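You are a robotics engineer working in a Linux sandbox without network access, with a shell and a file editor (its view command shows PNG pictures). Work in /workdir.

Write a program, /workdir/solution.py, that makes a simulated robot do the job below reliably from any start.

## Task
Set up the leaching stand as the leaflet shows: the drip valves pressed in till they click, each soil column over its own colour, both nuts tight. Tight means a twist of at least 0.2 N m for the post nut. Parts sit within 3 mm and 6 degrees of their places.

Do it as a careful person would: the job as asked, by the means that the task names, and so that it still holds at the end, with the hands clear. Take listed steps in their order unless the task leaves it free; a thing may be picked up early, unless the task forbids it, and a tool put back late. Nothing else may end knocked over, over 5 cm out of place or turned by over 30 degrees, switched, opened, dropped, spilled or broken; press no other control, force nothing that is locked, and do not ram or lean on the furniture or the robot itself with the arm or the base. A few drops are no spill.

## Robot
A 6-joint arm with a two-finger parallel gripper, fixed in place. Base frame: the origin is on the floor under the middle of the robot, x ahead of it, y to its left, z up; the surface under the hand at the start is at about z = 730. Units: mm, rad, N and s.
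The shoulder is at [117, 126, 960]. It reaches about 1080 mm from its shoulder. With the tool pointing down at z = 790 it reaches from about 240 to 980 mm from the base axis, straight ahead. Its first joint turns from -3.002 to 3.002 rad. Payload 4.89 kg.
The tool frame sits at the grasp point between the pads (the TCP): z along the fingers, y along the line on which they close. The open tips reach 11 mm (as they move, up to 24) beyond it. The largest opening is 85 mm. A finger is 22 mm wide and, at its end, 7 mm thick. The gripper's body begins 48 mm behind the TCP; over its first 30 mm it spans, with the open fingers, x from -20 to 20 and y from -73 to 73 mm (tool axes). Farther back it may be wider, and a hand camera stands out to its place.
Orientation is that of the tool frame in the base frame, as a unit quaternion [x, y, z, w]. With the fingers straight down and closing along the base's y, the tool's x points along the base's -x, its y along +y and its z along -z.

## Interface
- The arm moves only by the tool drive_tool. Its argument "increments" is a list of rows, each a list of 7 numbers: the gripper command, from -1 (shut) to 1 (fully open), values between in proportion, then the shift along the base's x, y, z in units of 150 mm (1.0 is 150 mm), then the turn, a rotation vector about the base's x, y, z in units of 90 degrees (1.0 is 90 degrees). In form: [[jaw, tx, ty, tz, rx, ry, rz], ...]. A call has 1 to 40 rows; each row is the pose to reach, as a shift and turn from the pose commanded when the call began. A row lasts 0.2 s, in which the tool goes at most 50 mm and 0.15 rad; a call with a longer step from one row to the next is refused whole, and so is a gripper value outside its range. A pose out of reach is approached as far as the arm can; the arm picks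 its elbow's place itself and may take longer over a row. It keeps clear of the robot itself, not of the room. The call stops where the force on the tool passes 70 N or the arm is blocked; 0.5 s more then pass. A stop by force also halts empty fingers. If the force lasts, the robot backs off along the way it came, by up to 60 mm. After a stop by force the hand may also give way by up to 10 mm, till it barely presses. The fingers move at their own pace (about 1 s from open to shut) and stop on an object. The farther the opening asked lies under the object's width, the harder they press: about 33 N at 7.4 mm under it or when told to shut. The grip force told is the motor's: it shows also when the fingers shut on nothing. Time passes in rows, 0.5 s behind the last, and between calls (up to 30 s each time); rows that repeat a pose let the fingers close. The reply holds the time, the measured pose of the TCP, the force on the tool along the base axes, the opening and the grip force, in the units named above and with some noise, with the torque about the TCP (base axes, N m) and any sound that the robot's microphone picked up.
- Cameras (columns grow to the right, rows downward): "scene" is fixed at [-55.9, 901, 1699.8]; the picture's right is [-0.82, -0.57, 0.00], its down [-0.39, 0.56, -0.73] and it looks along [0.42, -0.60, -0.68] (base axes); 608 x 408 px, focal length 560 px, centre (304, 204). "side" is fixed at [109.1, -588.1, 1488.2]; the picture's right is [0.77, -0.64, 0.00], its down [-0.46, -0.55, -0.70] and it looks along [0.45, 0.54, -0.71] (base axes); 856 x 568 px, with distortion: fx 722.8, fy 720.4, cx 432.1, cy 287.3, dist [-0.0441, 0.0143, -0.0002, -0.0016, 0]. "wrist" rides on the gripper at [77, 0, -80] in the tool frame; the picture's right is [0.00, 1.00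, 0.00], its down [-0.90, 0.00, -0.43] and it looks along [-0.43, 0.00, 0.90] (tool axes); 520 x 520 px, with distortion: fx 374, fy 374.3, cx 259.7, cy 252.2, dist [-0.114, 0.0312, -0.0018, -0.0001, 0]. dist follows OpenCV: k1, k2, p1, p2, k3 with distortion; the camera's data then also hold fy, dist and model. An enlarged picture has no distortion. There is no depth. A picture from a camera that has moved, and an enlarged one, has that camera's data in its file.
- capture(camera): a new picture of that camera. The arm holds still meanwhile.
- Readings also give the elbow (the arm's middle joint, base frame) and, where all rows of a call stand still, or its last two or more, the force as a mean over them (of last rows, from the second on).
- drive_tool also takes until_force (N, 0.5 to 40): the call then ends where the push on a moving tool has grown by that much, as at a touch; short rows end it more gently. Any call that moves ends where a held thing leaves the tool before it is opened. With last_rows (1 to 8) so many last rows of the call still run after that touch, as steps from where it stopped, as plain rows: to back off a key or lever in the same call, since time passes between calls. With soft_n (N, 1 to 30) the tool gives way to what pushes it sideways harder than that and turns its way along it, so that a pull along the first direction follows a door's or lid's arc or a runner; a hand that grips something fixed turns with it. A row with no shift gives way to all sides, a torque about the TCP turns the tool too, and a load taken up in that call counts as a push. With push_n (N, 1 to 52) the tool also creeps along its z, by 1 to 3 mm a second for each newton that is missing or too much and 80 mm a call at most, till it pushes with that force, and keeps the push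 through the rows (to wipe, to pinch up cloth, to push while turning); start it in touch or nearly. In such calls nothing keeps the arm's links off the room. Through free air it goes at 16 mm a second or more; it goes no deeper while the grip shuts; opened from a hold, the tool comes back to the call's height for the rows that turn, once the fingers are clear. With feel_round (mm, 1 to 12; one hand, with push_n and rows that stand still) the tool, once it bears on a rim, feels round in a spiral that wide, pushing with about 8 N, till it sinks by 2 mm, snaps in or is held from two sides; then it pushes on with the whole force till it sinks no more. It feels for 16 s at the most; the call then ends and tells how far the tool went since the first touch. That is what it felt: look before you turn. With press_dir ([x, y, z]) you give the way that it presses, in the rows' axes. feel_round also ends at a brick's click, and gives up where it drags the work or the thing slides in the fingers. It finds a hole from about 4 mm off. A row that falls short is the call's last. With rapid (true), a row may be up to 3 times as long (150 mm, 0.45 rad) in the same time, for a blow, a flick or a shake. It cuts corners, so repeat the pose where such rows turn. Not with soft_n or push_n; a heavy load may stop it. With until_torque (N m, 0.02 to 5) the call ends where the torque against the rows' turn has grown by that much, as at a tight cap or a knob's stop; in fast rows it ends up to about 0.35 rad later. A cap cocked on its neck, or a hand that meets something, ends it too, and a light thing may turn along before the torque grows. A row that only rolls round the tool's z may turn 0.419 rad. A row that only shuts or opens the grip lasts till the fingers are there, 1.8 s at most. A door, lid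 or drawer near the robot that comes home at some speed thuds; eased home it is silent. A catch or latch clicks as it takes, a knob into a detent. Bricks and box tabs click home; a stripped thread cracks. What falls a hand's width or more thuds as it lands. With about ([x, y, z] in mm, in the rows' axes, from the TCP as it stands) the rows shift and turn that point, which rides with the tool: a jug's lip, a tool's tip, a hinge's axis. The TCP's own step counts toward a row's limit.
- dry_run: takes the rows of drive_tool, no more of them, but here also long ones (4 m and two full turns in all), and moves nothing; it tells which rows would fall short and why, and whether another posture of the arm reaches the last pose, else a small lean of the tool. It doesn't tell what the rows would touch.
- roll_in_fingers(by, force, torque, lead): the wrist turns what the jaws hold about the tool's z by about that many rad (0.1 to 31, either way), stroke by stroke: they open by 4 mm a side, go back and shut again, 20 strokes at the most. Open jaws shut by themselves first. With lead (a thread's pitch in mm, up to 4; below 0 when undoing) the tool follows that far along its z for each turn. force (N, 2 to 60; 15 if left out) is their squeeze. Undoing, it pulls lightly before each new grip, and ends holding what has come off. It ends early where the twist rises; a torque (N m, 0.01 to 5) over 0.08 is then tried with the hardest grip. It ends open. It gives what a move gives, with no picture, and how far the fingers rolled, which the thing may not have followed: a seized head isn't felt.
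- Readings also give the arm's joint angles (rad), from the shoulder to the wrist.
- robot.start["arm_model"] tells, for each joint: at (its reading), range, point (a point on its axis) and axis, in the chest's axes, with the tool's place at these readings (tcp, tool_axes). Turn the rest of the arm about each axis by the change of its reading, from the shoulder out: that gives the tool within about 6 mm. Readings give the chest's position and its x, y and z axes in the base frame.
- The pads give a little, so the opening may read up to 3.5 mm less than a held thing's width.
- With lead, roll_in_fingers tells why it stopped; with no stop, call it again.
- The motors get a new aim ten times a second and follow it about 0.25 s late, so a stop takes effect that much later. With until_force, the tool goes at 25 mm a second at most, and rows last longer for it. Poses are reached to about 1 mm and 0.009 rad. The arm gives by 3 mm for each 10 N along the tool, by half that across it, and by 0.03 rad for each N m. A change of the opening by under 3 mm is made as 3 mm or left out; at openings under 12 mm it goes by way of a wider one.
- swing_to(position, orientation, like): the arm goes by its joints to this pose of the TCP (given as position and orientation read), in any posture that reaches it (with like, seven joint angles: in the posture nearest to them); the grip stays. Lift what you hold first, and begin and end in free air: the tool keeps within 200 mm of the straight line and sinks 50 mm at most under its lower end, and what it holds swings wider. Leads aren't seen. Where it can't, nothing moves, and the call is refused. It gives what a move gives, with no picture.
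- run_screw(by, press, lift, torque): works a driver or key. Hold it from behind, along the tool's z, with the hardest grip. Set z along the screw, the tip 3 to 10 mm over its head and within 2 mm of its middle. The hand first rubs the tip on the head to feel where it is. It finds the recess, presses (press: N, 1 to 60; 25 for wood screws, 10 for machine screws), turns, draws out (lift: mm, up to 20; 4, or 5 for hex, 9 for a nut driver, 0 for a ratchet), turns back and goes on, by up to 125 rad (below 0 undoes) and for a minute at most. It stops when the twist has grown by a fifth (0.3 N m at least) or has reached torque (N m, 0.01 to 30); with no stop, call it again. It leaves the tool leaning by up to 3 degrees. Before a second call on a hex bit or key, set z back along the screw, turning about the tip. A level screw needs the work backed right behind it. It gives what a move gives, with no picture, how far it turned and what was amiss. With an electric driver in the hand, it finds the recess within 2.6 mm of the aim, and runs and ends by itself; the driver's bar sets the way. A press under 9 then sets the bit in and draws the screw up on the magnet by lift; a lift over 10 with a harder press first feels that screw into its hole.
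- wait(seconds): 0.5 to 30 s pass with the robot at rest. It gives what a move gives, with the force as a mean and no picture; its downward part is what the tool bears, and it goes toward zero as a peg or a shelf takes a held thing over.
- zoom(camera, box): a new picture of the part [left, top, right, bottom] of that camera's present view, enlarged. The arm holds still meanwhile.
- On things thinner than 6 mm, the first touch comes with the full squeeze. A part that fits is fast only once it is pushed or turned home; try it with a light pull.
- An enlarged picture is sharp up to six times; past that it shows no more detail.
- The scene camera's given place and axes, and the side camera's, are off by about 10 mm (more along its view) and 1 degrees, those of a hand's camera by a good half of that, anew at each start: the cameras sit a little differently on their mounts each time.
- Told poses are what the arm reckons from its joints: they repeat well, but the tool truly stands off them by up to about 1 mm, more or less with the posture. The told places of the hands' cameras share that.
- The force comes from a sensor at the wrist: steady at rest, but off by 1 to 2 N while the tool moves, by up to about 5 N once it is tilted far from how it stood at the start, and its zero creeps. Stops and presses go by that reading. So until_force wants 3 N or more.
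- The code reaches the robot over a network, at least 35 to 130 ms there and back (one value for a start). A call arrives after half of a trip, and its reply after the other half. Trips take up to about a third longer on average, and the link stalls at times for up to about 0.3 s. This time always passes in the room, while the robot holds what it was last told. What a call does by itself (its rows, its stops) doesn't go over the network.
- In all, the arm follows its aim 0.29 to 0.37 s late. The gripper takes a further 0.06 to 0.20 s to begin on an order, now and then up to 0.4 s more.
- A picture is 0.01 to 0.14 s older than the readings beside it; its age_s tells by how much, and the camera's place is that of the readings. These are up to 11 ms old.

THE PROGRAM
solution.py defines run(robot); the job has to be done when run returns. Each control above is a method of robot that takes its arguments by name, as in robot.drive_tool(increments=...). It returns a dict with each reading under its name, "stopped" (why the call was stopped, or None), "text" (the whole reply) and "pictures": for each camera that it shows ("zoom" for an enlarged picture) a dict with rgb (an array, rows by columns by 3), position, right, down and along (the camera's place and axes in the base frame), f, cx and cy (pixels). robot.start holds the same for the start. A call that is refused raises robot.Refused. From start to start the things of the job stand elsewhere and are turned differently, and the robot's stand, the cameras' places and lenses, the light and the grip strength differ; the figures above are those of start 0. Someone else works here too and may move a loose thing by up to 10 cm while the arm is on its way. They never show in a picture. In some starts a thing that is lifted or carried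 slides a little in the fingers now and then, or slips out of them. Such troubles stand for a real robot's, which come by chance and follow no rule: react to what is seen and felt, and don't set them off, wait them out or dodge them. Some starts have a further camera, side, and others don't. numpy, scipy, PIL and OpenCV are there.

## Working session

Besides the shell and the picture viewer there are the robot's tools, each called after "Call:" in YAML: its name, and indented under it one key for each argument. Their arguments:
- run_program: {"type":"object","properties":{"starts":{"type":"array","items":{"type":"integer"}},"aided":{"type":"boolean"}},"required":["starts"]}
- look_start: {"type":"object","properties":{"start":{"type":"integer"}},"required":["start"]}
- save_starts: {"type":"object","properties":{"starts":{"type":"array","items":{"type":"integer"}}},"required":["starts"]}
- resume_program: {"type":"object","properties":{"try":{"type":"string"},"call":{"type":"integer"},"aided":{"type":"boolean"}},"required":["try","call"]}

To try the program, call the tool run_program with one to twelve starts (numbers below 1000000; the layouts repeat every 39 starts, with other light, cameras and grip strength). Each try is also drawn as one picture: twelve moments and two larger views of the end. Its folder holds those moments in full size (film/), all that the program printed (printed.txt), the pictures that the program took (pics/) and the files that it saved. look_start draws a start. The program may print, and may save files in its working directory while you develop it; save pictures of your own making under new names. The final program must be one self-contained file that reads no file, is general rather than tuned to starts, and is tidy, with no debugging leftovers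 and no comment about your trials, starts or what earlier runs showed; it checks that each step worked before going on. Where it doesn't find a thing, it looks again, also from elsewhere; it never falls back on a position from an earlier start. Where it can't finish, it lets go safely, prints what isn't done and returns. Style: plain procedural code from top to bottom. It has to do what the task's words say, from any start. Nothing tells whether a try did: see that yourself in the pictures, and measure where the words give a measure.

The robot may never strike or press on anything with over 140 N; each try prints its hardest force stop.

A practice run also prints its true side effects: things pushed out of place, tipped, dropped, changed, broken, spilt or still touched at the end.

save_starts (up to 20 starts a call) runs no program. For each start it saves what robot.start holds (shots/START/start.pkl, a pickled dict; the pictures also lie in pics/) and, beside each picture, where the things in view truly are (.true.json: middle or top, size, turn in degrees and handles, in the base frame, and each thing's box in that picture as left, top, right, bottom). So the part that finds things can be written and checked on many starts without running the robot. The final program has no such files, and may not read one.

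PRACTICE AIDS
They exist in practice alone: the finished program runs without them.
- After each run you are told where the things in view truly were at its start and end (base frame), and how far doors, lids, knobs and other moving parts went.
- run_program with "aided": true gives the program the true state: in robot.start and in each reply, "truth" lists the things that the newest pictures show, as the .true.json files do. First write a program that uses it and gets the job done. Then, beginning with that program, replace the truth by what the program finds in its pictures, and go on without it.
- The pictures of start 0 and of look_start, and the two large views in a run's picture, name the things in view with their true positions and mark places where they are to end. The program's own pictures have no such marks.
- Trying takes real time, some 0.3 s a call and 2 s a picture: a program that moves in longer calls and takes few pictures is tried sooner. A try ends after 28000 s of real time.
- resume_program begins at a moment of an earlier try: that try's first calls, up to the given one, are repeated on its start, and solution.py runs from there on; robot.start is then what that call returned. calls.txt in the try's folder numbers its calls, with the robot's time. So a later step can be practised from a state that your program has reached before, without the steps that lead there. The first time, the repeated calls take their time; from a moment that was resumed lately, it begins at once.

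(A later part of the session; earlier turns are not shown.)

Call:
run_program:
  starts: [1,2,3,4,5,7,9,10,12,13]
  aided: true

```text
start 1: the program ran to its end; ended at 61 s after 54 calls; force stops 0; side effects: none; picture: runs/008_start1/film.png
truly, at the start (base frame, mm): leaching stand middle [563.0, -18.0, 807.0], turned -136.0 degrees; collecting vial middle [423.0, 186.0, 765.0], turned 162.0 degrees; collecting vial middle [556.0, 214.0, 765.0], turned 47.0 degrees; collecting vial middle [620.0, 252.0, 765.0], turned 43.0 degrees; collecting vial middle [731.0, 256.0, 745.0], turned -92.0 degrees; valve bar middle [533.0, 315.0, 751.0], turned 0.0 degrees; guide bar middle [533.0, 385.0, 750.0], turned 0.0 degrees; red soil column middle [692.0, -316.0, 779.0], turned -26.0 degrees; reservoir cup middle [580.0, -212.0, 758.0], turned -90.0 degrees; yellow soil column middle [390.0, -239.0, 772.0], turned 78.0 degrees; reservoir cup middle [477.0, -269.0, 758.0], turned -74.0 degrees; green soil column middle [709.0, -189.0, 772.0], turned -8.0 degrees; reservoir cup middle [474.0, -337.0, 758.0], turned -116.0 degrees; blue soil column middle [451.0, -395.0, 779.0], turned 100.0 degrees; reservoir cup middle [403.0, -365.0, 758.0], turned -99.0 degrees; drip valve middle [641.0, -293.0, 748.0], turned 3.0 degrees
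truly, at the end (base frame, mm): leaching stand middle [563.0, -18.0, 807.0], turned -136.0 degrees; collecting vial middle [423.0, 186.0, 765.0], turned 162.0 degrees; collecting vial middle [556.0, 214.0, 765.0], turned 47.0 degrees; collecting vial middle [620.0, 252.0, 765.0], turned 43.0 degrees; collecting vial middle [731.0, 256.0, 745.0], turned -92.0 degrees; valve bar middle [533.0, 315.0, 751.0], turned 0.0 degrees; guide bar middle [533.0, 385.0, 750.0], turned 0.0 degrees; red soil column middle [692.0, -316.0, 779.0], turned -26.0 degrees; reservoir cup middle [580.0, -212.0, 758.0], turned -90.0 degrees; yellow soil column middle [390.0, -239.0, 772.0], turned 78.0 degrees; reservoir cup middle [477.0, -269.0, 758.0], turned -74.0 degrees; green soil column middle [709.0, -189.0, 772.0], turned -8.0 degrees; reservoir cup middle [474.0, -337.0, 758.0], turned -116.0 degrees; blue soil column middle [451.0, -395.0, 779.0], turned 100.0 degrees; reservoir cup middle [403.0, -365.0, 758.0], turned -99.0 degrees; drip valve middle [641.0, -293.0, 748.0], turned 3.0 degrees

start 2: the program ran to its end; ended at 57 s after 54 calls; force stops 0; side effects: none; picture: runs/008_start2/film.png
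truly, at the start (base frame, mm): leaching stand middle [740.0, 82.0, 807.0], turned 178.0 degrees; collecting vial middle [628.0, 360.0, 765.0], turned 152.0 degrees; collecting vial middle [820.0, 336.0, 765.0], turned -180.0 degrees; collecting vial middle [873.0, 293.0, 765.0], turned 158.0 degrees; collecting vial middle [717.0, 244.0, 745.0], turned 0.0 degrees; valve bar middle [727.0, 420.0, 751.0], turned 3.0 degrees; guide bar middle [723.0, 490.0, 750.0], turned 3.0 degrees; red soil column middle [824.0, -328.0, 772.0], turned 138.0 degrees; reservoir cup middle [948.0, -103.0, 748.0], turned 93.0 degrees; yellow soil column middle [857.0, -88.0, 779.0], turned 170.0 degrees; reservoir cup middle [780.0, -171.0, 758.0], turned -90.0 degrees; green soil column middle [898.0, -328.0, 772.0], turned -49.0 degrees; reservoir cup middle [780.0, -229.0, 758.0], turned -90.0 degrees; blue soil column middle [669.0, -200.0, 779.0], turned 174.0 degrees; reservoir cup middle [769.0, -318.0, 758.0], turned 28.0 degrees; drip valve middle [658.0, -109.0, 748.0], turned -8.0 degrees
truly, at the end (base frame, mm): leaching stand middle [740.0, 82.0, 807.0], turned 178.0 degrees; collecting vial middle [628.0, 360.0, 765.0], turned 152.0 degrees; collecting vial middle [820.0, 336.0, 765.0], turned -180.0 degrees; collecting vial middle [873.0, 293.0, 765.0], turned 158.0 degrees; collecting vial middle [717.0, 244.0, 745.0], turned 0.0 degrees; valve bar middle [727.0, 420.0, 751.0], turned 3.0 degrees; guide bar middle [723.0, 490.0, 750.0], turned 3.0 degrees; red soil column middle [824.0, -328.0, 772.0], turned 138.0 degrees; reservoir cup middle [948.0, -103.0, 748.0], turned 93.0 degrees; yellow soil column middle [857.0, -88.0, 779.0], turned 170.0 degrees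; reservoir cup middle [780.0, -171.0, 758.0], turned -90.0 degrees; green soil column middle [898.0, -328.0, 772.0], turned -49.0 degrees; reservoir cup middle [780.0, -229.0, 758.0], turned -90.0 degrees; blue soil column middle [669.0, -200.0, 779.0], turned 174.0 degrees; reservoir cup middle [769.0, -318.0, 758.0], turned 28.0 degrees; drip valve middle [658.0, -109.0, 748.0], turned -8.0 degrees

start 3: the program ran to its end; ended at 59 s after 54 calls; force stops 0; side effects: none; picture: runs/008_start3/film.png
truly, at the start (base frame, mm): leaching stand middle [643.0, 12.0, 807.0], turned 169.0 degrees; collecting vial middle [650.0, 220.0, 765.0], turned 11.0 degrees; collecting vial middle [458.0, 200.0, 744.0], turned 95.0 degrees; collecting vial middle [702.0, 221.0, 765.0], turned -70.0 degrees; collecting vial middle [576.0, 182.0, 765.0], turned 80.0 degrees; valve bar middle [644.0, 323.0, 751.0], turned 6.0 degrees; guide bar middle [637.0, 392.0, 750.0], turned 6.0 degrees; red soil column middle [739.0, -173.0, 772.0], turned -74.0 degrees; reservoir cup middle [777.0, -462.0, 747.0], turned 178.0 degrees; yellow soil column middle [790.0, -197.0, 779.0], turned -114.0 degrees; reservoir cup middle [657.0, -300.0, 758.0], turned -163.0 degrees; green soil column middle [604.0, -189.0, 779.0], turned 18.0 degrees; reservoir cup middle [589.0, -414.0, 758.0], turned -163.0 degrees; blue soil column middle [645.0, -381.0, 779.0], turned -165.0 degrees; reservoir cup middle [704.0, -400.0, 758.0], turned -49.0 degrees; drip valve middle [522.0, -303.0, 748.0], turned 6.0 degrees
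truly, at the end (base frame, mm): leaching stand middle [643.0, 12.0, 807.0], turned 169.0 degrees; collecting vial middle [650.0, 220.0, 765.0], turned 11.0 degrees; collecting vial middle [458.0, 200.0, 744.0], turned 95.0 degrees; collecting vial middle [702.0, 221.0, 765.0], turned -70.0 degrees; collecting vial middle [576.0, 182.0, 765.0], turned 80.0 degrees; valve bar middle [644.0, 323.0, 751.0], turned 6.0 degrees; guide bar middle [637.0, 392.0, 750.0], turned 6.0 degrees; red soil column middle [739.0, -173.0, 772.0], turned -74.0 degrees; reservoir cup middle [777.0, -462.0, 747.0], turned 178.0 degrees; yellow soil column middle [790.0, -197.0, 779.0], turned -114.0 degrees; reservoir cup middle [657.0, -300.0, 758.0], turned -163.0 degrees; green soil column middle [604.0, -189.0, 779.0], turned 18.0 degrees; reservoir cup middle [589.0, -414.0, 758.0], turned -163.0 degrees; blue soil column middle [645.0, -381.0, 779.0], turned -165.0 degrees; reservoir cup middle [704.0, -400.0, 758.0], turned -49.0 degrees; drip valve middle [522.0, -303.0, 748.0], turned 6.0 degrees

start 4: the program ran to its end; ended at 60 s after 54 calls; force stops 0; side effects: none; picture: runs/008_start4/film.png
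truly, at the start (base frame, mm): leaching stand middle [548.0, 5.0, 807.0], turned -2.0 degrees; collecting vial middle [627.0, 138.0, 744.0], turned 4.0 degrees; collecting vial middle [503.0, 256.0, 765.0], turned -41.0 degrees; collecting vial middle [488.0, 138.0, 745.0], turned 178.0 degrees; collecting vial middle [703.0, 231.0, 765.0], turned 8.0 degrees; valve bar middle [550.0, 312.0, 751.0], turned 4.0 degrees; guide bar middle [545.0, 382.0, 750.0], turned 4.0 degrees; red soil column middle [708.0, -305.0, 772.0], turned -84.0 degrees; reservoir cup middle [609.0, -184.0, 758.0], turned -26.0 degrees; yellow soil column middle [504.0, -193.0, 779.0], turned -94.0 degrees; reservoir cup middle [427.0, -409.0, 758.0], turned 32.0 degrees; green soil column middle [430.0, -182.0, 779.0], turned 153.0 degrees; reservoir cup middle [548.0, -262.0, 758.0], turned -78.0 degrees; blue soil column middle [704.0, -383.0, 772.0], turned 139.0 degrees; reservoir cup middle [580.0, -387.0, 758.0], turned -90.0 degrees; drip valve middle [409.0, -319.0, 748.0], turned 95.0 degrees
truly, at the end (base frame, mm): leaching stand middle [548.0, 5.0, 807.0], turned -2.0 degrees; collecting vial middle [627.0, 138.0, 744.0], turned 4.0 degrees; collecting vial middle [503.0, 256.0, 765.0], turned -41.0 degrees; collecting vial middle [488.0, 138.0, 745.0], turned 178.0 degrees; collecting vial middle [703.0, 231.0, 765.0], turned 8.0 degrees; valve bar middle [550.0, 312.0, 751.0], turned 4.0 degrees; guide bar middle [545.0, 382.0, 750.0], turned 4.0 degrees; red soil column middle [708.0, -305.0, 772.0], turned -84.0 degrees; reservoir cup middle [609.0, -184.0, 758.0], turned -26.0 degrees; yellow soil column middle [504.0, -193.0, 779.0], turned -94.0 degrees; reservoir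 cup middle [427.0, -409.0, 758.0], turned 32.0 degrees; green soil column middle [430.0, -182.0, 779.0], turned 153.0 degrees; reservoir cup middle [548.0, -262.0, 758.0], turned -78.0 degrees; blue soil column middle [704.0, -383.0, 772.0], turned 139.0 degrees; reservoir cup middle [580.0, -387.0, 758.0], turned -90.0 degrees; drip valve middle [409.0, -319.0, 748.0], turned 95.0 degrees

start 5: the program ran to its end; ended at 67 s after 54 calls; force stops 0; side effects: none; picture: runs/008_start5/film.png
truly, at the start (base frame, mm): leaching stand middle [709.0, 107.0, 807.0], turned 92.0 degrees; collecting vial middle [551.0, 386.0, 765.0], turned -42.0 degrees; collecting vial middle [539.0, 279.0, 745.0], turned 180.0 degrees; collecting vial middle [629.0, 362.0, 765.0], turned -177.0 degrees; collecting vial middle [770.0, 367.0, 765.0], turned -55.0 degrees; valve bar middle [647.0, 445.0, 751.0], turned -5.0 degrees; guide bar middle [653.0, 515.0, 750.0], turned -5.0 degrees; red soil column middle [659.0, -223.0, 779.0], turned -10.0 degrees; reservoir cup middle [637.0, -128.0, 758.0], turned 147.0 degrees; yellow soil column middle [807.0, -208.0, 772.0], turned -27.0 degrees; reservoir cup middle [507.0, -141.0, 758.0], turned -34.0 degrees; green soil column middle [808.0, -77.0, 772.0], turned 27.0 degrees; reservoir cup middle [511.0, -81.0, 758.0], turned -90.0 degrees; blue soil column middle [620.0, -274.0, 779.0], turned -8.0 degrees; reservoir cup middle [776.0, -278.0, 758.0], turned 104.0 degrees; drip valve middle [561.0, -182.0, 748.0], turned 104.0 degrees
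truly, at the end (base frame, mm): leaching stand middle [709.0, 107.0, 807.0], turned 92.0 degrees; collecting vial middle [551.0, 386.0, 765.0], turned -42.0 degrees; collecting vial middle [539.0, 279.0, 745.0], turned 180.0 degrees; collecting vial middle [629.0, 362.0, 765.0], turned -177.0 degrees; collecting vial middle [770.0, 367.0, 765.0], turned -55.0 degrees; valve bar middle [647.0, 445.0, 751.0], turned -5.0 degrees; guide bar middle [653.0, 515.0, 750.0], turned -5.0 degrees; red soil column middle [659.0, -223.0, 779.0], turned -10.0 degrees; reservoir cup middle [637.0, -128.0, 758.0], turned 147.0 degrees; yellow soil column middle [807.0, -208.0, 772.0], turned -27.0 degrees; reservoir cup middle [507.0, -141.0, 758.0], turned -34.0 degrees; green soil column middle [808.0, -77.0, 772.0], turned 27.0 degrees; reservoir cup middle [511.0, -81.0, 758.0], turned -90.0 degrees; blue soil column middle [620.0, -274.0, 779.0], turned -8.0 degrees; reservoir cup middle [776.0, -278.0, 758.0], turned 104.0 degrees; drip valve middle [561.0, -182.0, 748.0], turned 104.0 degrees

start 7: the program ran to its end; ended at 61 s after 54 calls; force stops 0; side effects: none; picture: runs/008_start7/film.png
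truly, at the start (base frame, mm): leaching stand middle [518.0, 148.0, 807.0], turned 149.0 degrees; collecting vial middle [736.0, 380.0, 745.0], turned -90.0 degrees; collecting vial middle [466.0, 414.0, 765.0], turned -112.0 degrees; collecting vial middle [398.0, 386.0, 765.0], turned -148.0 degrees; collecting vial middle [593.0, 357.0, 765.0], turned -92.0 degrees; valve bar middle [551.0, 497.0, 751.0], turned -5.0 degrees; guide bar middle [556.0, 567.0, 750.0], turned -5.0 degrees; red soil column middle [443.0, -143.0, 779.0], turned -146.0 degrees; reservoir cup middle [590.0, -94.0, 758.0], turned -40.0 degrees; yellow soil column middle [703.0, -244.0, 772.0], turned 104.0 degrees; reservoir cup middle [573.0, -164.0, 758.0], turned 26.0 degrees; green soil column middle [685.0, -92.0, 779.0], turned -79.0 degrees; reservoir cup middle [512.0, 2.0, 747.0], turned -6.0 degrees; blue soil column middle [411.0, -96.0, 779.0], turned 100.0 degrees; reservoir cup middle [580.0, -237.0, 758.0], turned -90.0 degrees; drip valve middle [657.0, -5.0, 740.0], turned 125.0 degrees
truly, at the end (base frame, mm): leaching stand middle [518.0, 148.0, 807.0], turned 149.0 degrees; collecting vial middle [736.0, 380.0, 745.0], turned -90.0 degrees; collecting vial middle [466.0, 414.0, 765.0], turned -112.0 degrees; collecting vial middle [398.0, 386.0, 765.0], turned -148.0 degrees; collecting vial middle [593.0, 357.0, 765.0], turned -92.0 degrees; valve bar middle [551.0, 497.0, 751.0], turned -5.0 degrees; guide bar middle [556.0, 567.0, 750.0], turned -5.0 degrees; red soil column middle [443.0, -143.0, 779.0], turned -146.0 degrees; reservoir cup middle [590.0, -94.0, 758.0], turned -40.0 degrees; yellow soil column middle [703.0, -244.0, 772.0], turned 104.0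 degrees; reservoir cup middle [573.0, -164.0, 758.0], turned 26.0 degrees; green soil column middle [685.0, -92.0, 779.0], turned -79.0 degrees; reservoir cup middle [512.0, 2.0, 747.0], turned -6.0 degrees; blue soil column middle [411.0, -96.0, 779.0], turned 100.0 degrees; reservoir cup middle [580.0, -237.0, 758.0], turned -90.0 degrees; drip valve middle [657.0, -5.0, 740.0], turned 125.0 degrees

start 9: the program ran to its end; ended at 58 s after 54 calls; force stops 0; side effects: none; picture: runs/008_start9/film.png
truly, at the start (base frame, mm): leaching stand middle [682.0, 46.0, 807.0], turned -42.0 degrees; collecting vial middle [522.0, 303.0, 745.0], turned -89.0 degrees; collecting vial middle [672.0, 303.0, 765.0], turned -92.0 degrees; collecting vial middle [752.0, 211.0, 745.0], turned 0.0 degrees; collecting vial middle [850.0, 258.0, 765.0], turned 46.0 degrees; valve bar middle [709.0, 389.0, 751.0], turned -2.0 degrees; guide bar middle [711.0, 459.0, 750.0], turned -2.0 degrees; red soil column middle [843.0, -72.0, 742.0], turned -5.0 degrees; reservoir cup middle [799.0, -401.0, 749.0], turned -166.0 degrees; yellow soil column middle [609.0, -147.0, 779.0], turned -95.0 degrees; reservoir cup middle [756.0, -206.0, 758.0], turned 56.0 degrees; green soil column middle [680.0, -296.0, 779.0], turned -84.0 degrees; reservoir cup middle [730.0, -279.0, 758.0], turned -90.0 degrees; blue soil column middle [810.0, -223.0, 779.0], turned -90.0 degrees; reservoir cup middle [719.0, -354.0, 758.0], turned -64.0 degrees; drip valve middle [646.0, -189.0, 748.0], turned 14.0 degrees
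truly, at the end (base frame, mm): leaching stand middle [682.0, 46.0, 807.0], turned -42.0 degrees; collecting vial middle [522.0, 303.0, 745.0], turned -89.0 degrees; collecting vial middle [672.0, 303.0, 765.0], turned -92.0 degrees; collecting vial middle [752.0, 211.0, 745.0], turned 0.0 degrees; collecting vial middle [850.0, 258.0, 765.0], turned 46.0 degrees; valve bar middle [709.0, 389.0, 751.0], turned -2.0 degrees; guide bar middle [711.0, 459.0, 750.0], turned -2.0 degrees; red soil column middle [843.0, -72.0, 742.0], turned -5.0 degrees; reservoir cup middle [799.0, -401.0, 749.0], turned -166.0 degrees; yellow soil column middle [609.0, -147.0, 779.0], turned -95.0 degrees; reservoir cup middle [756.0, -206.0, 758.0], turned 56.0 degrees; green soil column middle [680.0, -296.0, 779.0], turned -84.0 degrees; reservoir cup middle [730.0, -279.0, 758.0], turned -90.0 degrees; blue soil column middle [810.0, -223.0, 779.0], turned -90.0 degrees; reservoir cup middle [719.0, -354.0, 758.0], turned -64.0 degrees; drip valve middle [646.0, -189.0, 748.0], turned 14.0 degrees

start 10: the program ran to its end; ended at 64 s after 54 calls; force stops 0; side effects: none; picture: runs/008_start10/film.png
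truly, at the start (base frame, mm): leaching stand middle [566.0, 19.0, 807.0], turned -40.0 degrees; collecting vial middle [417.0, 219.0, 765.0], turned 15.0 degrees; collecting vial middle [589.0, 253.0, 765.0], turned 50.0 degrees; collecting vial middle [444.0, 269.0, 765.0], turned 22.0 degrees; collecting vial middle [646.0, 207.0, 765.0], turned -96.0 degrees; valve bar middle [547.0, 321.0, 751.0], turned -9.0 degrees; guide bar middle [558.0, 390.0, 750.0], turned -9.0 degrees; red soil column middle [607.0, -383.0, 779.0], turned -116.0 degrees; reservoir cup middle [612.0, -172.0, 758.0], turned -146.0 degrees; yellow soil column middle [473.0, -360.0, 779.0], turned 93.0 degrees; reservoir cup middle [429.0, -248.0, 758.0], turned 10.0 degrees; green soil column middle [631.0, -240.0, 779.0], turned 169.0 degrees; reservoir cup middle [579.0, -318.0, 758.0], turned -89.0 degrees; blue soil column middle [693.0, -308.0, 779.0], turned -45.0 degrees; reservoir cup middle [554.0, -386.0, 758.0], turned 59.0 degrees; drip valve middle [495.0, -406.0, 748.0], turned 7.0 degrees
truly, at the end (base frame, mm): leaching stand middle [566.0, 19.0, 807.0], turned -40.0 degrees; collecting vial middle [417.0, 219.0, 765.0], turned 15.0 degrees; collecting vial middle [589.0, 253.0, 765.0], turned 50.0 degrees; collecting vial middle [444.0, 269.0, 765.0], turned 22.0 degrees; collecting vial middle [646.0, 207.0, 765.0], turned -96.0 degrees; valve bar middle [547.0, 321.0, 751.0], turned -9.0 degrees; guide bar middle [558.0, 390.0, 750.0], turned -9.0 degrees; red soil column middle [607.0, -383.0, 779.0], turned -116.0 degrees; reservoir cup middle [612.0, -172.0, 758.0], turned -146.0 degrees; yellow soil column middle [473.0, -360.0, 779.0], turned 93.0 degrees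; reservoir cup middle [429.0, -248.0, 758.0], turned 10.0 degrees; green soil column middle [631.0, -240.0, 779.0], turned 169.0 degrees; reservoir cup middle [579.0, -318.0, 758.0], turned -89.0 degrees; blue soil column middle [693.0, -308.0, 779.0], turned -45.0 degrees; reservoir cup middle [554.0, -386.0, 758.0], turned 59.0 degrees; drip valve middle [495.0, -406.0, 748.0], turned 7.0 degrees

start 12: the program ran to its end; ended at 60 s after 54 calls; force stops 0; side effects: none; picture: runs/008_start12/film.png
truly, at the start (base frame, mm): leaching stand middle [648.0, 111.0, 807.0], turned 85.0 degrees; collecting vial middle [578.0, 335.0, 765.0], turned 166.0 degrees; collecting vial middle [718.0, 357.0, 765.0], turned -15.0 degrees; collecting vial middle [565.0, 392.0, 765.0], turned -144.0 degrees; collecting vial middle [658.0, 362.0, 765.0], turned -143.0 degrees; valve bar middle [677.0, 454.0, 751.0], turned 0.0 degrees; guide bar middle [677.0, 524.0, 750.0], turned 0.0 degrees; red soil column middle [604.0, -75.0, 772.0], turned -158.0 degrees; reservoir cup middle [716.0, -99.0, 758.0], turned -138.0 degrees; yellow soil column middle [656.0, -375.0, 742.0], turned -13.0 degrees; reservoir cup middle [792.0, -353.0, 748.0], turned -174.0 degrees; green soil column middle [572.0, -149.0, 779.0], turned 97.0 degrees; reservoir cup middle [601.0, -310.0, 758.0], turned 161.0 degrees; blue soil column middle [782.0, -176.0, 779.0], turned -99.0 degrees; reservoir cup middle [743.0, -241.0, 758.0], turned -169.0 degrees; drip valve middle [890.0, -96.0, 740.0], turned 5.0 degrees
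truly, at the end (base frame, mm): leaching stand middle [648.0, 111.0, 807.0], turned 85.0 degrees; collecting vial middle [578.0, 335.0, 765.0], turned 166.0 degrees; collecting vial middle [718.0, 357.0, 765.0], turned -15.0 degrees; collecting vial middle [565.0, 392.0, 765.0], turned -144.0 degrees; collecting vial middle [658.0, 362.0, 765.0], turned -143.0 degrees; valve bar middle [677.0, 454.0, 751.0], turned 0.0 degrees; guide bar middle [677.0, 524.0, 750.0], turned 0.0 degrees; red soil column middle [604.0, -75.0, 772.0], turned -158.0 degrees; reservoir cup middle [716.0, -99.0, 758.0], turned -138.0 degrees; yellow soil column middle [656.0, -375.0, 742.0], turned -13.0 degrees; reservoir cup middle [792.0, -353.0, 748.0], turned -174.0 degrees; green soil column middle [572.0, -149.0, 779.0], turned 97.0 degrees; reservoir cup middle [601.0, -310.0, 758.0], turned 161.0 degrees; blue soil column middle [782.0, -176.0, 779.0], turned -99.0 degrees; reservoir cup middle [743.0, -241.0, 758.0], turned -169.0 degrees; drip valve middle [890.0, -96.0, 740.0], turned 5.0 degrees

start 13: the program ran to its end; ended at 65 s after 54 calls; force stops 0; side effects: none; picture: runs/008_start13/film.png
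truly, at the start (base frame, mm): leaching stand middle [616.0, -13.0, 807.0], turned 25.0 degrees; collecting vial middle [478.0, 145.0, 745.0], turned 178.0 degrees; collecting vial middle [513.0, 237.0, 765.0], turned -150.0 degrees; collecting vial middle [596.0, 186.0, 765.0], turned 180.0 degrees; collecting vial middle [657.0, 224.0, 765.0], turned 131.0 degrees; valve bar middle [592.0, 322.0, 751.0], turned -2.0 degrees; guide bar middle [595.0, 392.0, 750.0], turned -2.0 degrees; red soil column middle [625.0, -271.0, 779.0], turned 28.0 degrees; reservoir cup middle [489.0, -217.0, 758.0], turned -161.0 degrees; yellow soil column middle [514.0, -420.0, 779.0], turned 53.0 degrees; reservoir cup middle [730.0, -204.0, 758.0], turned 66.0 degrees; green soil column middle [458.0, -418.0, 779.0], turned 3.0 degrees; reservoir cup middle [610.0, -344.0, 758.0], turned 56.0 degrees; blue soil column middle [582.0, -483.0, 742.0], turned 28.0 degrees; reservoir cup middle [733.0, -315.0, 758.0], turned 128.0 degrees; drip valve middle [458.0, -289.0, 748.0], turned 157.0 degrees
truly, at the end (base frame, mm): leaching stand middle [616.0, -13.0, 807.0], turned 25.0 degrees; collecting vial middle [478.0, 145.0, 745.0], turned 178.0 degrees; collecting vial middle [513.0, 237.0, 765.0], turned -150.0 degrees; collecting vial middle [596.0, 186.0, 765.0], turned 180.0 degrees; collecting vial middle [657.0, 224.0, 765.0], turned 131.0 degrees; valve bar middle [592.0, 322.0, 751.0], turned -2.0 degrees; guide bar middle [595.0, 392.0, 750.0], turned -2.0 degrees; red soil column middle [625.0, -271.0, 779.0], turned 28.0 degrees; reservoir cup middle [489.0, -217.0, 758.0], turned -161.0 degrees; yellow soil column middle [514.0, -420.0, 779.0], turned 53.0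 degrees; reservoir cup middle [730.0, -204.0, 758.0], turned 66.0 degrees; green soil column middle [458.0, -418.0, 779.0], turned 3.0 degrees; reservoir cup middle [610.0, -344.0, 758.0], turned 56.0 degrees; blue soil column middle [582.0, -483.0, 742.0], turned 28.0 degrees; reservoir cup middle [733.0, -315.0, 758.0], turned 128.0 degrees; drip valve middle [458.0, -289.0, 748.0], turned 157.0 degrees
```

Call:
run_program:
  starts: [14,15,16,17,18,19,20,21,23,24]
  aided: true

```text
start 14: the program ran to its end; ended at 61 s after 54 calls; force stops 0; side effects: none; picture: runs/009_start14/film.png
truly, at the start (base frame, mm): leaching stand middle [693.0, 112.0, 807.0], turned -6.0 degrees; collecting vial middle [595.0, 340.0, 765.0], turned 46.0 degrees; collecting vial middle [800.0, 328.0, 765.0], turned -115.0 degrees; collecting vial middle [665.0, 358.0, 765.0], turned -3.0 degrees; collecting vial middle [656.0, 222.0, 745.0], turned -178.0 degrees; valve bar middle [696.0, 406.0, 751.0], turned 0.0 degrees; guide bar middle [696.0, 476.0, 750.0], turned 0.0 degrees; red soil column middle [858.0, -212.0, 772.0], turned -39.0 degrees; reservoir cup middle [526.0, -211.0, 749.0], turned 156.0 degrees; yellow soil column middle [599.0, -277.0, 779.0], turned 123.0 degrees; reservoir cup middle [723.0, -232.0, 758.0], turned -93.0 degrees; green soil column middle [757.0, -122.0, 772.0], turned -80.0 degrees; reservoir cup middle [735.0, -295.0, 758.0], turned 161.0 degrees; blue soil column middle [855.0, -134.0, 772.0], turned -37.0 degrees; reservoir cup middle [719.0, -368.0, 758.0], turned -126.0 degrees; drip valve middle [557.0, -159.0, 748.0], turned 8.0 degrees
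truly, at the end (base frame, mm): leaching stand middle [693.0, 112.0, 807.0], turned -6.0 degrees; collecting vial middle [595.0, 340.0, 765.0], turned 46.0 degrees; collecting vial middle [800.0, 328.0, 765.0], turned -115.0 degrees; collecting vial middle [665.0, 358.0, 765.0], turned -3.0 degrees; collecting vial middle [656.0, 222.0, 745.0], turned -178.0 degrees; valve bar middle [696.0, 406.0, 751.0], turned 0.0 degrees; guide bar middle [696.0, 476.0, 750.0], turned 0.0 degrees; red soil column middle [858.0, -212.0, 772.0], turned -39.0 degrees; reservoir cup middle [526.0, -211.0, 749.0], turned 156.0 degrees; yellow soil column middle [599.0, -277.0, 779.0], turned 123.0 degrees; reservoir cup middle [723.0, -232.0, 758.0], turned -93.0 degrees; green soil column middle [757.0, -122.0, 772.0], turned -80.0 degrees; reservoir cup middle [735.0, -295.0, 758.0], turned 161.0 degrees; blue soil column middle [855.0, -134.0, 772.0], turned -37.0 degrees; reservoir cup middle [719.0, -368.0, 758.0], turned -126.0 degrees; drip valve middle [557.0, -159.0, 748.0], turned 8.0 degrees

start 15: the program ran to its end; ended at 60 s after 54 calls; force stops 0; side effects: none; picture: runs/009_start15/film.png
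truly, at the start (base frame, mm): leaching stand middle [710.0, 72.0, 807.0], turned -159.0 degrees; collecting vial middle [709.0, 241.0, 745.0], turned 4.0 degrees; collecting vial middle [802.0, 260.0, 745.0], turned 4.0 degrees; collecting vial middle [828.0, 371.0, 765.0], turned -141.0 degrees; collecting vial middle [581.0, 332.0, 765.0], turned -75.0 degrees; valve bar middle [683.0, 419.0, 751.0], turned 9.0 degrees; guide bar middle [672.0, 489.0, 750.0], turned 9.0 degrees; red soil column middle [810.0, -228.0, 779.0], turned -90.0 degrees; reservoir cup middle [733.0, -223.0, 758.0], turned -64.0 degrees; yellow soil column middle [814.0, -89.0, 779.0], turned 22.0 degrees; reservoir cup middle [605.0, -185.0, 758.0], turned -70.0 degrees; green soil column middle [650.0, -260.0, 779.0], turned -147.0 degrees; reservoir cup middle [875.0, -353.0, 750.0], turned 117.0 degrees; blue soil column middle [741.0, -99.0, 779.0], turned -130.0 degrees; reservoir cup middle [706.0, -303.0, 758.0], turned -29.0 degrees; drip valve middle [594.0, -285.0, 748.0], turned -15.0 degrees
truly, at the end (base frame, mm): leaching stand middle [710.0, 72.0, 807.0], turned -159.0 degrees; collecting vial middle [709.0, 241.0, 745.0], turned 4.0 degrees; collecting vial middle [802.0, 260.0, 745.0], turned 4.0 degrees; collecting vial middle [828.0, 371.0, 765.0], turned -141.0 degrees; collecting vial middle [581.0, 332.0, 765.0], turned -75.0 degrees; valve bar middle [683.0, 419.0, 751.0], turned 9.0 degrees; guide bar middle [672.0, 489.0, 750.0], turned 9.0 degrees; red soil column middle [810.0, -228.0, 779.0], turned -90.0 degrees; reservoir cup middle [733.0, -223.0, 758.0], turned -64.0 degrees; yellow soil column middle [814.0, -89.0, 779.0], turned 22.0 degrees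; reservoir cup middle [605.0, -185.0, 758.0], turned -70.0 degrees; green soil column middle [650.0, -260.0, 779.0], turned -147.0 degrees; reservoir cup middle [875.0, -353.0, 750.0], turned 117.0 degrees; blue soil column middle [741.0, -99.0, 779.0], turned -130.0 degrees; reservoir cup middle [706.0, -303.0, 758.0], turned -29.0 degrees; drip valve middle [594.0, -285.0, 748.0], turned -15.0 degrees

start 16: the program ran to its end; ended at 66 s after 54 calls; force stops 0; side effects: none; picture: runs/009_start16/film.png
truly, at the start (base frame, mm): leaching stand middle [582.0, 90.0, 807.0], turned -7.0 degrees; collecting vial middle [522.0, 344.0, 765.0], turned -148.0 degrees; collecting vial middle [749.0, 274.0, 758.0], turned 75.0 degrees; collecting vial middle [599.0, 272.0, 744.0], turned 7.0 degrees; collecting vial middle [693.0, 374.0, 765.0], turned 45.0 degrees; valve bar middle [591.0, 450.0, 751.0], turned 10.0 degrees; guide bar middle [578.0, 518.0, 750.0], turned 10.0 degrees; red soil column middle [702.0, -328.0, 772.0], turned -122.0 degrees; reservoir cup middle [487.0, -89.0, 758.0], turned -96.0 degrees; yellow soil column middle [757.0, -117.0, 772.0], turned 89.0 degrees; reservoir cup middle [500.0, -329.0, 750.0], turned -139.0 degrees; green soil column middle [734.0, -219.0, 779.0], turned -89.0 degrees; reservoir cup middle [588.0, -153.0, 758.0], turned 152.0 degrees; blue soil column middle [461.0, -201.0, 779.0], turned -152.0 degrees; reservoir cup middle [592.0, -344.0, 748.0], turned 0.0 degrees; drip valve middle [716.0, -160.0, 748.0], turned -179.0 degrees
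truly, at the end (base frame, mm): leaching stand middle [582.0, 90.0, 807.0], turned -7.0 degrees; collecting vial middle [522.0, 344.0, 765.0], turned -148.0 degrees; collecting vial middle [749.0, 274.0, 758.0], turned 75.0 degrees; collecting vial middle [599.0, 272.0, 744.0], turned 7.0 degrees; collecting vial middle [693.0, 374.0, 765.0], turned 45.0 degrees; valve bar middle [591.0, 450.0, 751.0], turned 10.0 degrees; guide bar middle [578.0, 518.0, 750.0], turned 10.0 degrees; red soil column middle [702.0, -328.0, 772.0], turned -122.0 degrees; reservoir cup middle [487.0, -89.0, 758.0], turned -96.0 degrees; yellow soil column middle [757.0, -117.0, 772.0], turned 89.0 degrees; reservoir cup middle [500.0, -329.0, 750.0], turned -139.0 degrees; green soil column middle [734.0, -219.0, 779.0], turned -89.0 degrees; reservoir cup middle [588.0, -153.0, 758.0], turned 152.0 degrees; blue soil column middle [461.0, -201.0, 779.0], turned -152.0 degrees; reservoir cup middle [592.0, -344.0, 748.0], turned 0.0 degrees; drip valve middle [716.0, -160.0, 748.0], turned -179.0 degrees

start 17: the program ran to its end; ended at 61 s after 54 calls; force stops 0; side effects: none; picture: runs/009_start17/film.png
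truly, at the start (base frame, mm): leaching stand middle [537.0, 1.0, 807.0], turned -104.0 degrees; collecting vial middle [535.0, 227.0, 765.0], turned -112.0 degrees; collecting vial middle [540.0, 279.0, 765.0], turned 115.0 degrees; collecting vial middle [693.0, 164.0, 745.0], turned -180.0 degrees; collecting vial middle [411.0, 228.0, 744.0], turned 91.0 degrees; valve bar middle [595.0, 337.0, 751.0], turned 1.0 degrees; guide bar middle [594.0, 407.0, 750.0], turned 1.0 degrees; red soil column middle [595.0, -402.0, 779.0], turned 7.0 degrees; reservoir cup middle [522.0, -245.0, 758.0], turned -42.0 degrees; yellow soil column middle [738.0, -183.0, 779.0], turned -36.0 degrees; reservoir cup middle [510.0, -366.0, 758.0], turned -89.0 degrees; green soil column middle [650.0, -234.0, 779.0], turned -130.0 degrees; reservoir cup middle [793.0, -310.0, 748.0], turned -89.0 degrees; blue soil column middle [732.0, -240.0, 779.0], turned -58.0 degrees; reservoir cup middle [469.0, -465.0, 748.0], turned -177.0 degrees; drip valve middle [656.0, -344.0, 748.0], turned -78.0 degrees
truly, at the end (base frame, mm): leaching stand middle [537.0, 1.0, 807.0], turned -104.0 degrees; collecting vial middle [535.0, 227.0, 765.0], turned -112.0 degrees; collecting vial middle [540.0, 279.0, 765.0], turned 115.0 degrees; collecting vial middle [693.0, 164.0, 745.0], turned -180.0 degrees; collecting vial middle [411.0, 228.0, 744.0], turned 91.0 degrees; valve bar middle [595.0, 337.0, 751.0], turned 1.0 degrees; guide bar middle [594.0, 407.0, 750.0], turned 1.0 degrees; red soil column middle [595.0, -402.0, 779.0], turned 7.0 degrees; reservoir cup middle [522.0, -245.0, 758.0], turned -42.0 degrees; yellow soil column middle [738.0, -183.0, 779.0], turned -36.0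 degrees; reservoir cup middle [510.0, -366.0, 758.0], turned -89.0 degrees; green soil column middle [650.0, -234.0, 779.0], turned -130.0 degrees; reservoir cup middle [793.0, -310.0, 748.0], turned -89.0 degrees; blue soil column middle [732.0, -240.0, 779.0], turned -58.0 degrees; reservoir cup middle [469.0, -465.0, 748.0], turned -177.0 degrees; drip valve middle [656.0, -344.0, 748.0], turned -78.0 degrees

start 18: the program ran to its end; ended at 67 s after 54 calls; force stops 0; side effects: none; picture: runs/009_start18/film.png
truly, at the start (base frame, mm): leaching stand middle [625.0, 6.0, 807.0], turned 88.0 degrees; collecting vial middle [494.0, 127.0, 744.0], turned 106.0 degrees; collecting vial middle [651.0, 211.0, 765.0], turned -59.0 degrees; collecting vial middle [546.0, 281.0, 765.0], turned 120.0 degrees; collecting vial middle [745.0, 175.0, 745.0], turned 180.0 degrees; valve bar middle [654.0, 342.0, 751.0], turned 6.0 degrees; guide bar middle [647.0, 412.0, 750.0], turned 6.0 degrees; red soil column middle [694.0, -187.0, 779.0], turned 65.0 degrees; reservoir cup middle [637.0, -273.0, 758.0], turned 11.0 degrees; yellow soil column middle [803.0, -171.0, 772.0], turned 61.0 degrees; reservoir cup middle [710.0, -415.0, 758.0], turned 15.0 degrees; green soil column middle [569.0, -368.0, 779.0], turned -94.0 degrees; reservoir cup middle [707.0, -320.0, 758.0], turned -90.0 degrees; blue soil column middle [627.0, -378.0, 779.0], turned 126.0 degrees; reservoir cup middle [525.0, -381.0, 758.0], turned 177.0 degrees; drip valve middle [716.0, -246.0, 748.0], turned -127.0 degrees
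truly, at the end (base frame, mm): leaching stand middle [625.0, 6.0, 807.0], turned 88.0 degrees; collecting vial middle [494.0, 127.0, 744.0], turned 106.0 degrees; collecting vial middle [651.0, 211.0, 765.0], turned -59.0 degrees; collecting vial middle [546.0, 281.0, 765.0], turned 120.0 degrees; collecting vial middle [745.0, 175.0, 745.0], turned 180.0 degrees; valve bar middle [654.0, 342.0, 751.0], turned 6.0 degrees; guide bar middle [647.0, 412.0, 750.0], turned 6.0 degrees; red soil column middle [694.0, -187.0, 779.0], turned 65.0 degrees; reservoir cup middle [637.0, -273.0, 758.0], turned 11.0 degrees; yellow soil column middle [803.0, -171.0, 772.0], turned 61.0 degrees; reservoir cup middle [710.0, -415.0, 758.0], turned 15.0 degrees; green soil column middle [569.0, -368.0, 779.0], turned -94.0 degrees; reservoir cup middle [707.0, -320.0, 758.0], turned -90.0 degrees; blue soil column middle [627.0, -378.0, 779.0], turned 126.0 degrees; reservoir cup middle [525.0, -381.0, 758.0], turned 177.0 degrees; drip valve middle [716.0, -246.0, 748.0], turned -127.0 degrees

start 19: the program ran to its end; ended at 60 s after 54 calls; force stops 0; side effects: none; picture: runs/009_start19/film.png
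truly, at the start (base frame, mm): leaching stand middle [654.0, 63.0, 807.0], turned 158.0 degrees; collecting vial middle [607.0, 325.0, 765.0], turned -168.0 degrees; collecting vial middle [779.0, 248.0, 744.0], turned 169.0 degrees; collecting vial middle [827.0, 357.0, 744.0], turned 104.0 degrees; collecting vial middle [731.0, 312.0, 765.0], turned 168.0 degrees; valve bar middle [647.0, 431.0, 751.0], turned -2.0 degrees; guide bar middle [650.0, 501.0, 750.0], turned -2.0 degrees; red soil column middle [595.0, -251.0, 779.0], turned 132.0 degrees; reservoir cup middle [844.0, -159.0, 748.0], turned -94.0 degrees; yellow soil column middle [809.0, -206.0, 772.0], turned -110.0 degrees; reservoir cup middle [670.0, -121.0, 758.0], turned 22.0 degrees; green soil column middle [736.0, -153.0, 779.0], turned -27.0 degrees; reservoir cup middle [655.0, -298.0, 758.0], turned -31.0 degrees; blue soil column middle [595.0, -87.0, 779.0], turned -112.0 degrees; reservoir cup middle [556.0, -312.0, 758.0], turned 86.0 degrees; drip valve middle [543.0, -71.0, 741.0], turned 137.0 degrees
truly, at the end (base frame, mm): leaching stand middle [654.0, 63.0, 807.0], turned 158.0 degrees; collecting vial middle [607.0, 325.0, 765.0], turned -168.0 degrees; collecting vial middle [779.0, 248.0, 744.0], turned 169.0 degrees; collecting vial middle [827.0, 357.0, 744.0], turned 104.0 degrees; collecting vial middle [731.0, 312.0, 765.0], turned 168.0 degrees; valve bar middle [647.0, 431.0, 751.0], turned -2.0 degrees; guide bar middle [650.0, 501.0, 750.0], turned -2.0 degrees; red soil column middle [595.0, -251.0, 779.0], turned 132.0 degrees; reservoir cup middle [844.0, -159.0, 748.0], turned -94.0 degrees; yellow soil column middle [809.0, -206.0, 772.0], turned -110.0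 degrees; reservoir cup middle [670.0, -121.0, 758.0], turned 22.0 degrees; green soil column middle [736.0, -153.0, 779.0], turned -27.0 degrees; reservoir cup middle [655.0, -298.0, 758.0], turned -31.0 degrees; blue soil column middle [595.0, -87.0, 779.0], turned -112.0 degrees; reservoir cup middle [556.0, -312.0, 758.0], turned 86.0 degrees; drip valve middle [543.0, -71.0, 741.0], turned 137.0 degrees

start 20: the program ran to its end; ended at 64 s after 54 calls; force stops 0; side effects: none; picture: runs/009_start20/film.png
truly, at the start (base frame, mm): leaching stand middle [535.0, 86.0, 807.0], turned 47.0 degrees; collecting vial middle [547.0, 290.0, 765.0], turned -123.0 degrees; collecting vial middle [613.0, 366.0, 765.0], turned 164.0 degrees; collecting vial middle [488.0, 237.0, 744.0], turned -1.0 degrees; collecting vial middle [701.0, 313.0, 765.0], turned 106.0 degrees; valve bar middle [553.0, 423.0, 751.0], turned 1.0 degrees; guide bar middle [552.0, 493.0, 750.0], turned 1.0 degrees; red soil column middle [708.0, -88.0, 772.0], turned 44.0 degrees; reservoir cup middle [458.0, -231.0, 758.0], turned -152.0 degrees; yellow soil column middle [544.0, -217.0, 779.0], turned -82.0 degrees; reservoir cup middle [611.0, -151.0, 758.0], turned -138.0 degrees; green soil column middle [674.0, -308.0, 779.0], turned 8.0 degrees; reservoir cup middle [412.0, -130.0, 758.0], turned -16.0 degrees; blue soil column middle [480.0, -101.0, 779.0], turned 108.0 degrees; reservoir cup middle [556.0, -291.0, 758.0], turned -164.0 degrees; drip valve middle [491.0, -373.0, 740.0], turned 71.0 degrees
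truly, at the end (base frame, mm): leaching stand middle [535.0, 86.0, 807.0], turned 47.0 degrees; collecting vial middle [547.0, 290.0, 765.0], turned -123.0 degrees; collecting vial middle [613.0, 366.0, 765.0], turned 164.0 degrees; collecting vial middle [488.0, 237.0, 744.0], turned -1.0 degrees; collecting vial middle [701.0, 313.0, 765.0], turned 106.0 degrees; valve bar middle [553.0, 423.0, 751.0], turned 1.0 degrees; guide bar middle [552.0, 493.0, 750.0], turned 1.0 degrees; red soil column middle [708.0, -88.0, 772.0], turned 44.0 degrees; reservoir cup middle [458.0, -231.0, 758.0], turned -152.0 degrees; yellow soil column middle [544.0, -217.0, 779.0], turned -82.0 degrees; reservoir cup middle [611.0, -151.0, 758.0], turned -138.0 degrees; green soil column middle [674.0, -308.0, 779.0], turned 8.0 degrees; reservoir cup middle [412.0, -130.0, 758.0], turned -16.0 degrees; blue soil column middle [480.0, -101.0, 779.0], turned 108.0 degrees; reservoir cup middle [556.0, -291.0, 758.0], turned -164.0 degrees; drip valve middle [491.0, -373.0, 740.0], turned 71.0 degrees

start 21: the program ran to its end; ended at 61 s after 54 calls; force stops 0; side effects: none; picture: runs/009_start21/film.png
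truly, at the start (base frame, mm): leaching stand middle [756.0, 47.0, 807.0], turned 158.0 degrees; collecting vial middle [767.0, 355.0, 765.0], turned 0.0 degrees; collecting vial middle [734.0, 297.0, 765.0], turned 113.0 degrees; collecting vial middle [800.0, 251.0, 745.0], turned -1.0 degrees; collecting vial middle [827.0, 372.0, 765.0], turned 76.0 degrees; valve bar middle [747.0, 426.0, 751.0], turned 1.0 degrees; guide bar middle [745.0, 496.0, 750.0], turned 1.0 degrees; red soil column middle [905.0, -327.0, 772.0], turned 48.0 degrees; reservoir cup middle [725.0, -88.0, 758.0], turned -19.0 degrees; yellow soil column middle [769.0, -173.0, 779.0], turned -62.0 degrees; reservoir cup middle [722.0, -330.0, 750.0], turned -66.0 degrees; green soil column middle [706.0, -254.0, 779.0], turned -120.0 degrees; reservoir cup middle [780.0, -229.0, 758.0], turned -90.0 degrees; blue soil column middle [968.0, -185.0, 772.0], turned 149.0 degrees; reservoir cup middle [780.0, -287.0, 758.0], turned -90.0 degrees; drip valve middle [628.0, -350.0, 740.0], turned -116.0 degrees
truly, at the end (base frame, mm): leaching stand middle [756.0, 47.0, 807.0], turned 158.0 degrees; collecting vial middle [767.0, 355.0, 765.0], turned 0.0 degrees; collecting vial middle [734.0, 297.0, 765.0], turned 113.0 degrees; collecting vial middle [800.0, 251.0, 745.0], turned -1.0 degrees; collecting vial middle [827.0, 372.0, 765.0], turned 76.0 degrees; valve bar middle [747.0, 426.0, 751.0], turned 1.0 degrees; guide bar middle [745.0, 496.0, 750.0], turned 1.0 degrees; red soil column middle [905.0, -327.0, 772.0], turned 48.0 degrees; reservoir cup middle [725.0, -88.0, 758.0], turned -19.0 degrees; yellow soil column middle [769.0, -173.0, 779.0], turned -62.0 degrees;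 reservoir cup middle [722.0, -330.0, 750.0], turned -66.0 degrees; green soil column middle [706.0, -254.0, 779.0], turned -120.0 degrees; reservoir cup middle [780.0, -229.0, 758.0], turned -90.0 degrees; blue soil column middle [968.0, -185.0, 772.0], turned 149.0 degrees; reservoir cup middle [780.0, -287.0, 758.0], turned -90.0 degrees; drip valve middle [628.0, -350.0, 740.0], turned -116.0 degrees

start 23: the program ran to its end; ended at 59 s after 54 calls; force stops 0; side effects: none; picture: runs/009_start23/film.png
truly, at the start (base frame, mm): leaching stand middle [597.0, 147.0, 807.0], turned 13.0 degrees; collecting vial middle [618.0, 334.0, 765.0], turned -29.0 degrees; collecting vial middle [675.0, 356.0, 765.0], turned -76.0 degrees; collecting vial middle [457.0, 297.0, 744.0], turned -12.0 degrees; collecting vial middle [756.0, 279.0, 758.0], turned 104.0 degrees; valve bar middle [602.0, 458.0, 751.0], turned -4.0 degrees; guide bar middle [607.0, 528.0, 750.0], turned -4.0 degrees; red soil column middle [727.0, -190.0, 779.0], turned 97.0 degrees; reservoir cup middle [585.0, -115.0, 758.0], turned -127.0 degrees; yellow soil column middle [745.0, -85.0, 779.0], turned -119.0 degrees; reservoir cup middle [501.0, -300.0, 758.0], turned 88.0 degrees; green soil column middle [612.0, -174.0, 779.0], turned 131.0 degrees; reservoir cup middle [727.0, -356.0, 748.0], turned -1.0 degrees; blue soil column middle [731.0, -134.0, 779.0], turned 41.0 degrees; reservoir cup middle [497.0, -228.0, 758.0], turned 29.0 degrees; drip valve middle [454.0, -109.0, 748.0], turned -11.0 degrees
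truly, at the end (base frame, mm): leaching stand middle [597.0, 147.0, 807.0], turned 13.0 degrees; collecting vial middle [618.0, 334.0, 765.0], turned -29.0 degrees; collecting vial middle [675.0, 356.0, 765.0], turned -76.0 degrees; collecting vial middle [457.0, 297.0, 744.0], turned -12.0 degrees; collecting vial middle [756.0, 279.0, 758.0], turned 104.0 degrees; valve bar middle [602.0, 458.0, 751.0], turned -4.0 degrees; guide bar middle [607.0, 528.0, 750.0], turned -4.0 degrees; red soil column middle [727.0, -190.0, 779.0], turned 97.0 degrees; reservoir cup middle [585.0, -115.0, 758.0], turned -127.0 degrees; yellow soil column middle [745.0, -85.0, 779.0], turned -119.0 degrees; reservoir cup middle [501.0, -300.0, 758.0], turned 88.0 degrees; green soil column middle [612.0, -174.0, 779.0], turned 131.0 degrees; reservoir cup middle [727.0, -356.0, 748.0], turned -1.0 degrees; blue soil column middle [731.0, -134.0, 779.0], turned 41.0 degrees; reservoir cup middle [497.0, -228.0, 758.0], turned 29.0 degrees; drip valve middle [454.0, -109.0, 748.0], turned -11.0 degrees

start 24: the program ran to its end; ended at 60 s after 52 calls; force stops 0; side effects: none; picture: runs/009_start24/film.png
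truly, at the start (base frame, mm): leaching stand middle [517.0, 42.0, 807.0], turned -51.0 degrees; collecting vial middle [495.0, 243.0, 765.0], turned 49.0 degrees; collecting vial middle [567.0, 302.0, 765.0], turned 156.0 degrees; collecting vial middle [392.0, 202.0, 745.0], turned -9.0 degrees; collecting vial middle [624.0, 297.0, 765.0], turned 100.0 degrees; valve bar middle [561.0, 376.0, 751.0], turned -1.0 degrees; guide bar middle [563.0, 446.0, 750.0], turned -1.0 degrees; red soil column middle [644.0, -300.0, 779.0], turned 10.0 degrees; reservoir cup middle [475.0, -380.0, 750.0], turned 99.0 degrees; yellow soil column middle [607.0, -145.0, 779.0], turned -166.0 degrees; reservoir cup middle [558.0, -212.0, 758.0], turned 135.0 degrees; green soil column middle [668.0, -412.0, 742.0], turned 7.0 degrees; reservoir cup middle [586.0, -269.0, 758.0], turned -88.0 degrees; blue soil column middle [439.0, -252.0, 779.0], turned -105.0 degrees; reservoir cup middle [588.0, -327.0, 758.0], turned -88.0 degrees; drip valve middle [682.0, -229.0, 748.0], turned 139.0 degrees
truly, at the end (base frame, mm): leaching stand middle [517.0, 42.0, 807.0], turned -51.0 degrees; collecting vial middle [495.0, 243.0, 765.0], turned 49.0 degrees; collecting vial middle [567.0, 302.0, 765.0], turned 156.0 degrees; collecting vial middle [392.0, 202.0, 745.0], turned -9.0 degrees; collecting vial middle [624.0, 297.0, 765.0], turned 100.0 degrees; valve bar middle [561.0, 376.0, 751.0], turned -1.0 degrees; guide bar middle [563.0, 446.0, 750.0], turned -1.0 degrees; red soil column middle [644.0, -300.0, 779.0], turned 10.0 degrees; reservoir cup middle [475.0, -380.0, 750.0], turned 99.0 degrees; yellow soil column middle [607.0, -145.0, 779.0], turned -166.0 degrees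; reservoir cup middle [558.0, -212.0, 758.0], turned 135.0 degrees; green soil column middle [668.0, -412.0, 742.0], turned 7.0 degrees; reservoir cup middle [586.0, -269.0, 758.0], turned -88.0 degrees; blue soil column middle [439.0, -252.0, 779.0], turned -105.0 degrees; reservoir cup middle [588.0, -327.0, 758.0], turned -88.0 degrees; drip valve middle [682.0, -229.0, 748.0], turned 139.0 degrees
```

```bash
cd /workdir; for d in runs/008_start* runs/009_start*; do s=${d##*start}; cp $d/views.pkl data/v$s.pkl; cat $d/printed.txt | cut -c1-200; done; ls data
```

```text
v0.pkl
v1.pkl
v10.pkl
v11.pkl
v12.pkl
v13.pkl
v14.pkl
v15.pkl
v16.pkl
v17.pkl
v18.pkl
v19.pkl
v2.pkl
v20.pkl
v21.pkl
v22.pkl
v23.pkl
v24.pkl
v25.pkl
v3.pkl
v4.pkl
v5.pkl
v6.pkl
v7.pkl
v8.pkl
v9.pkl
```

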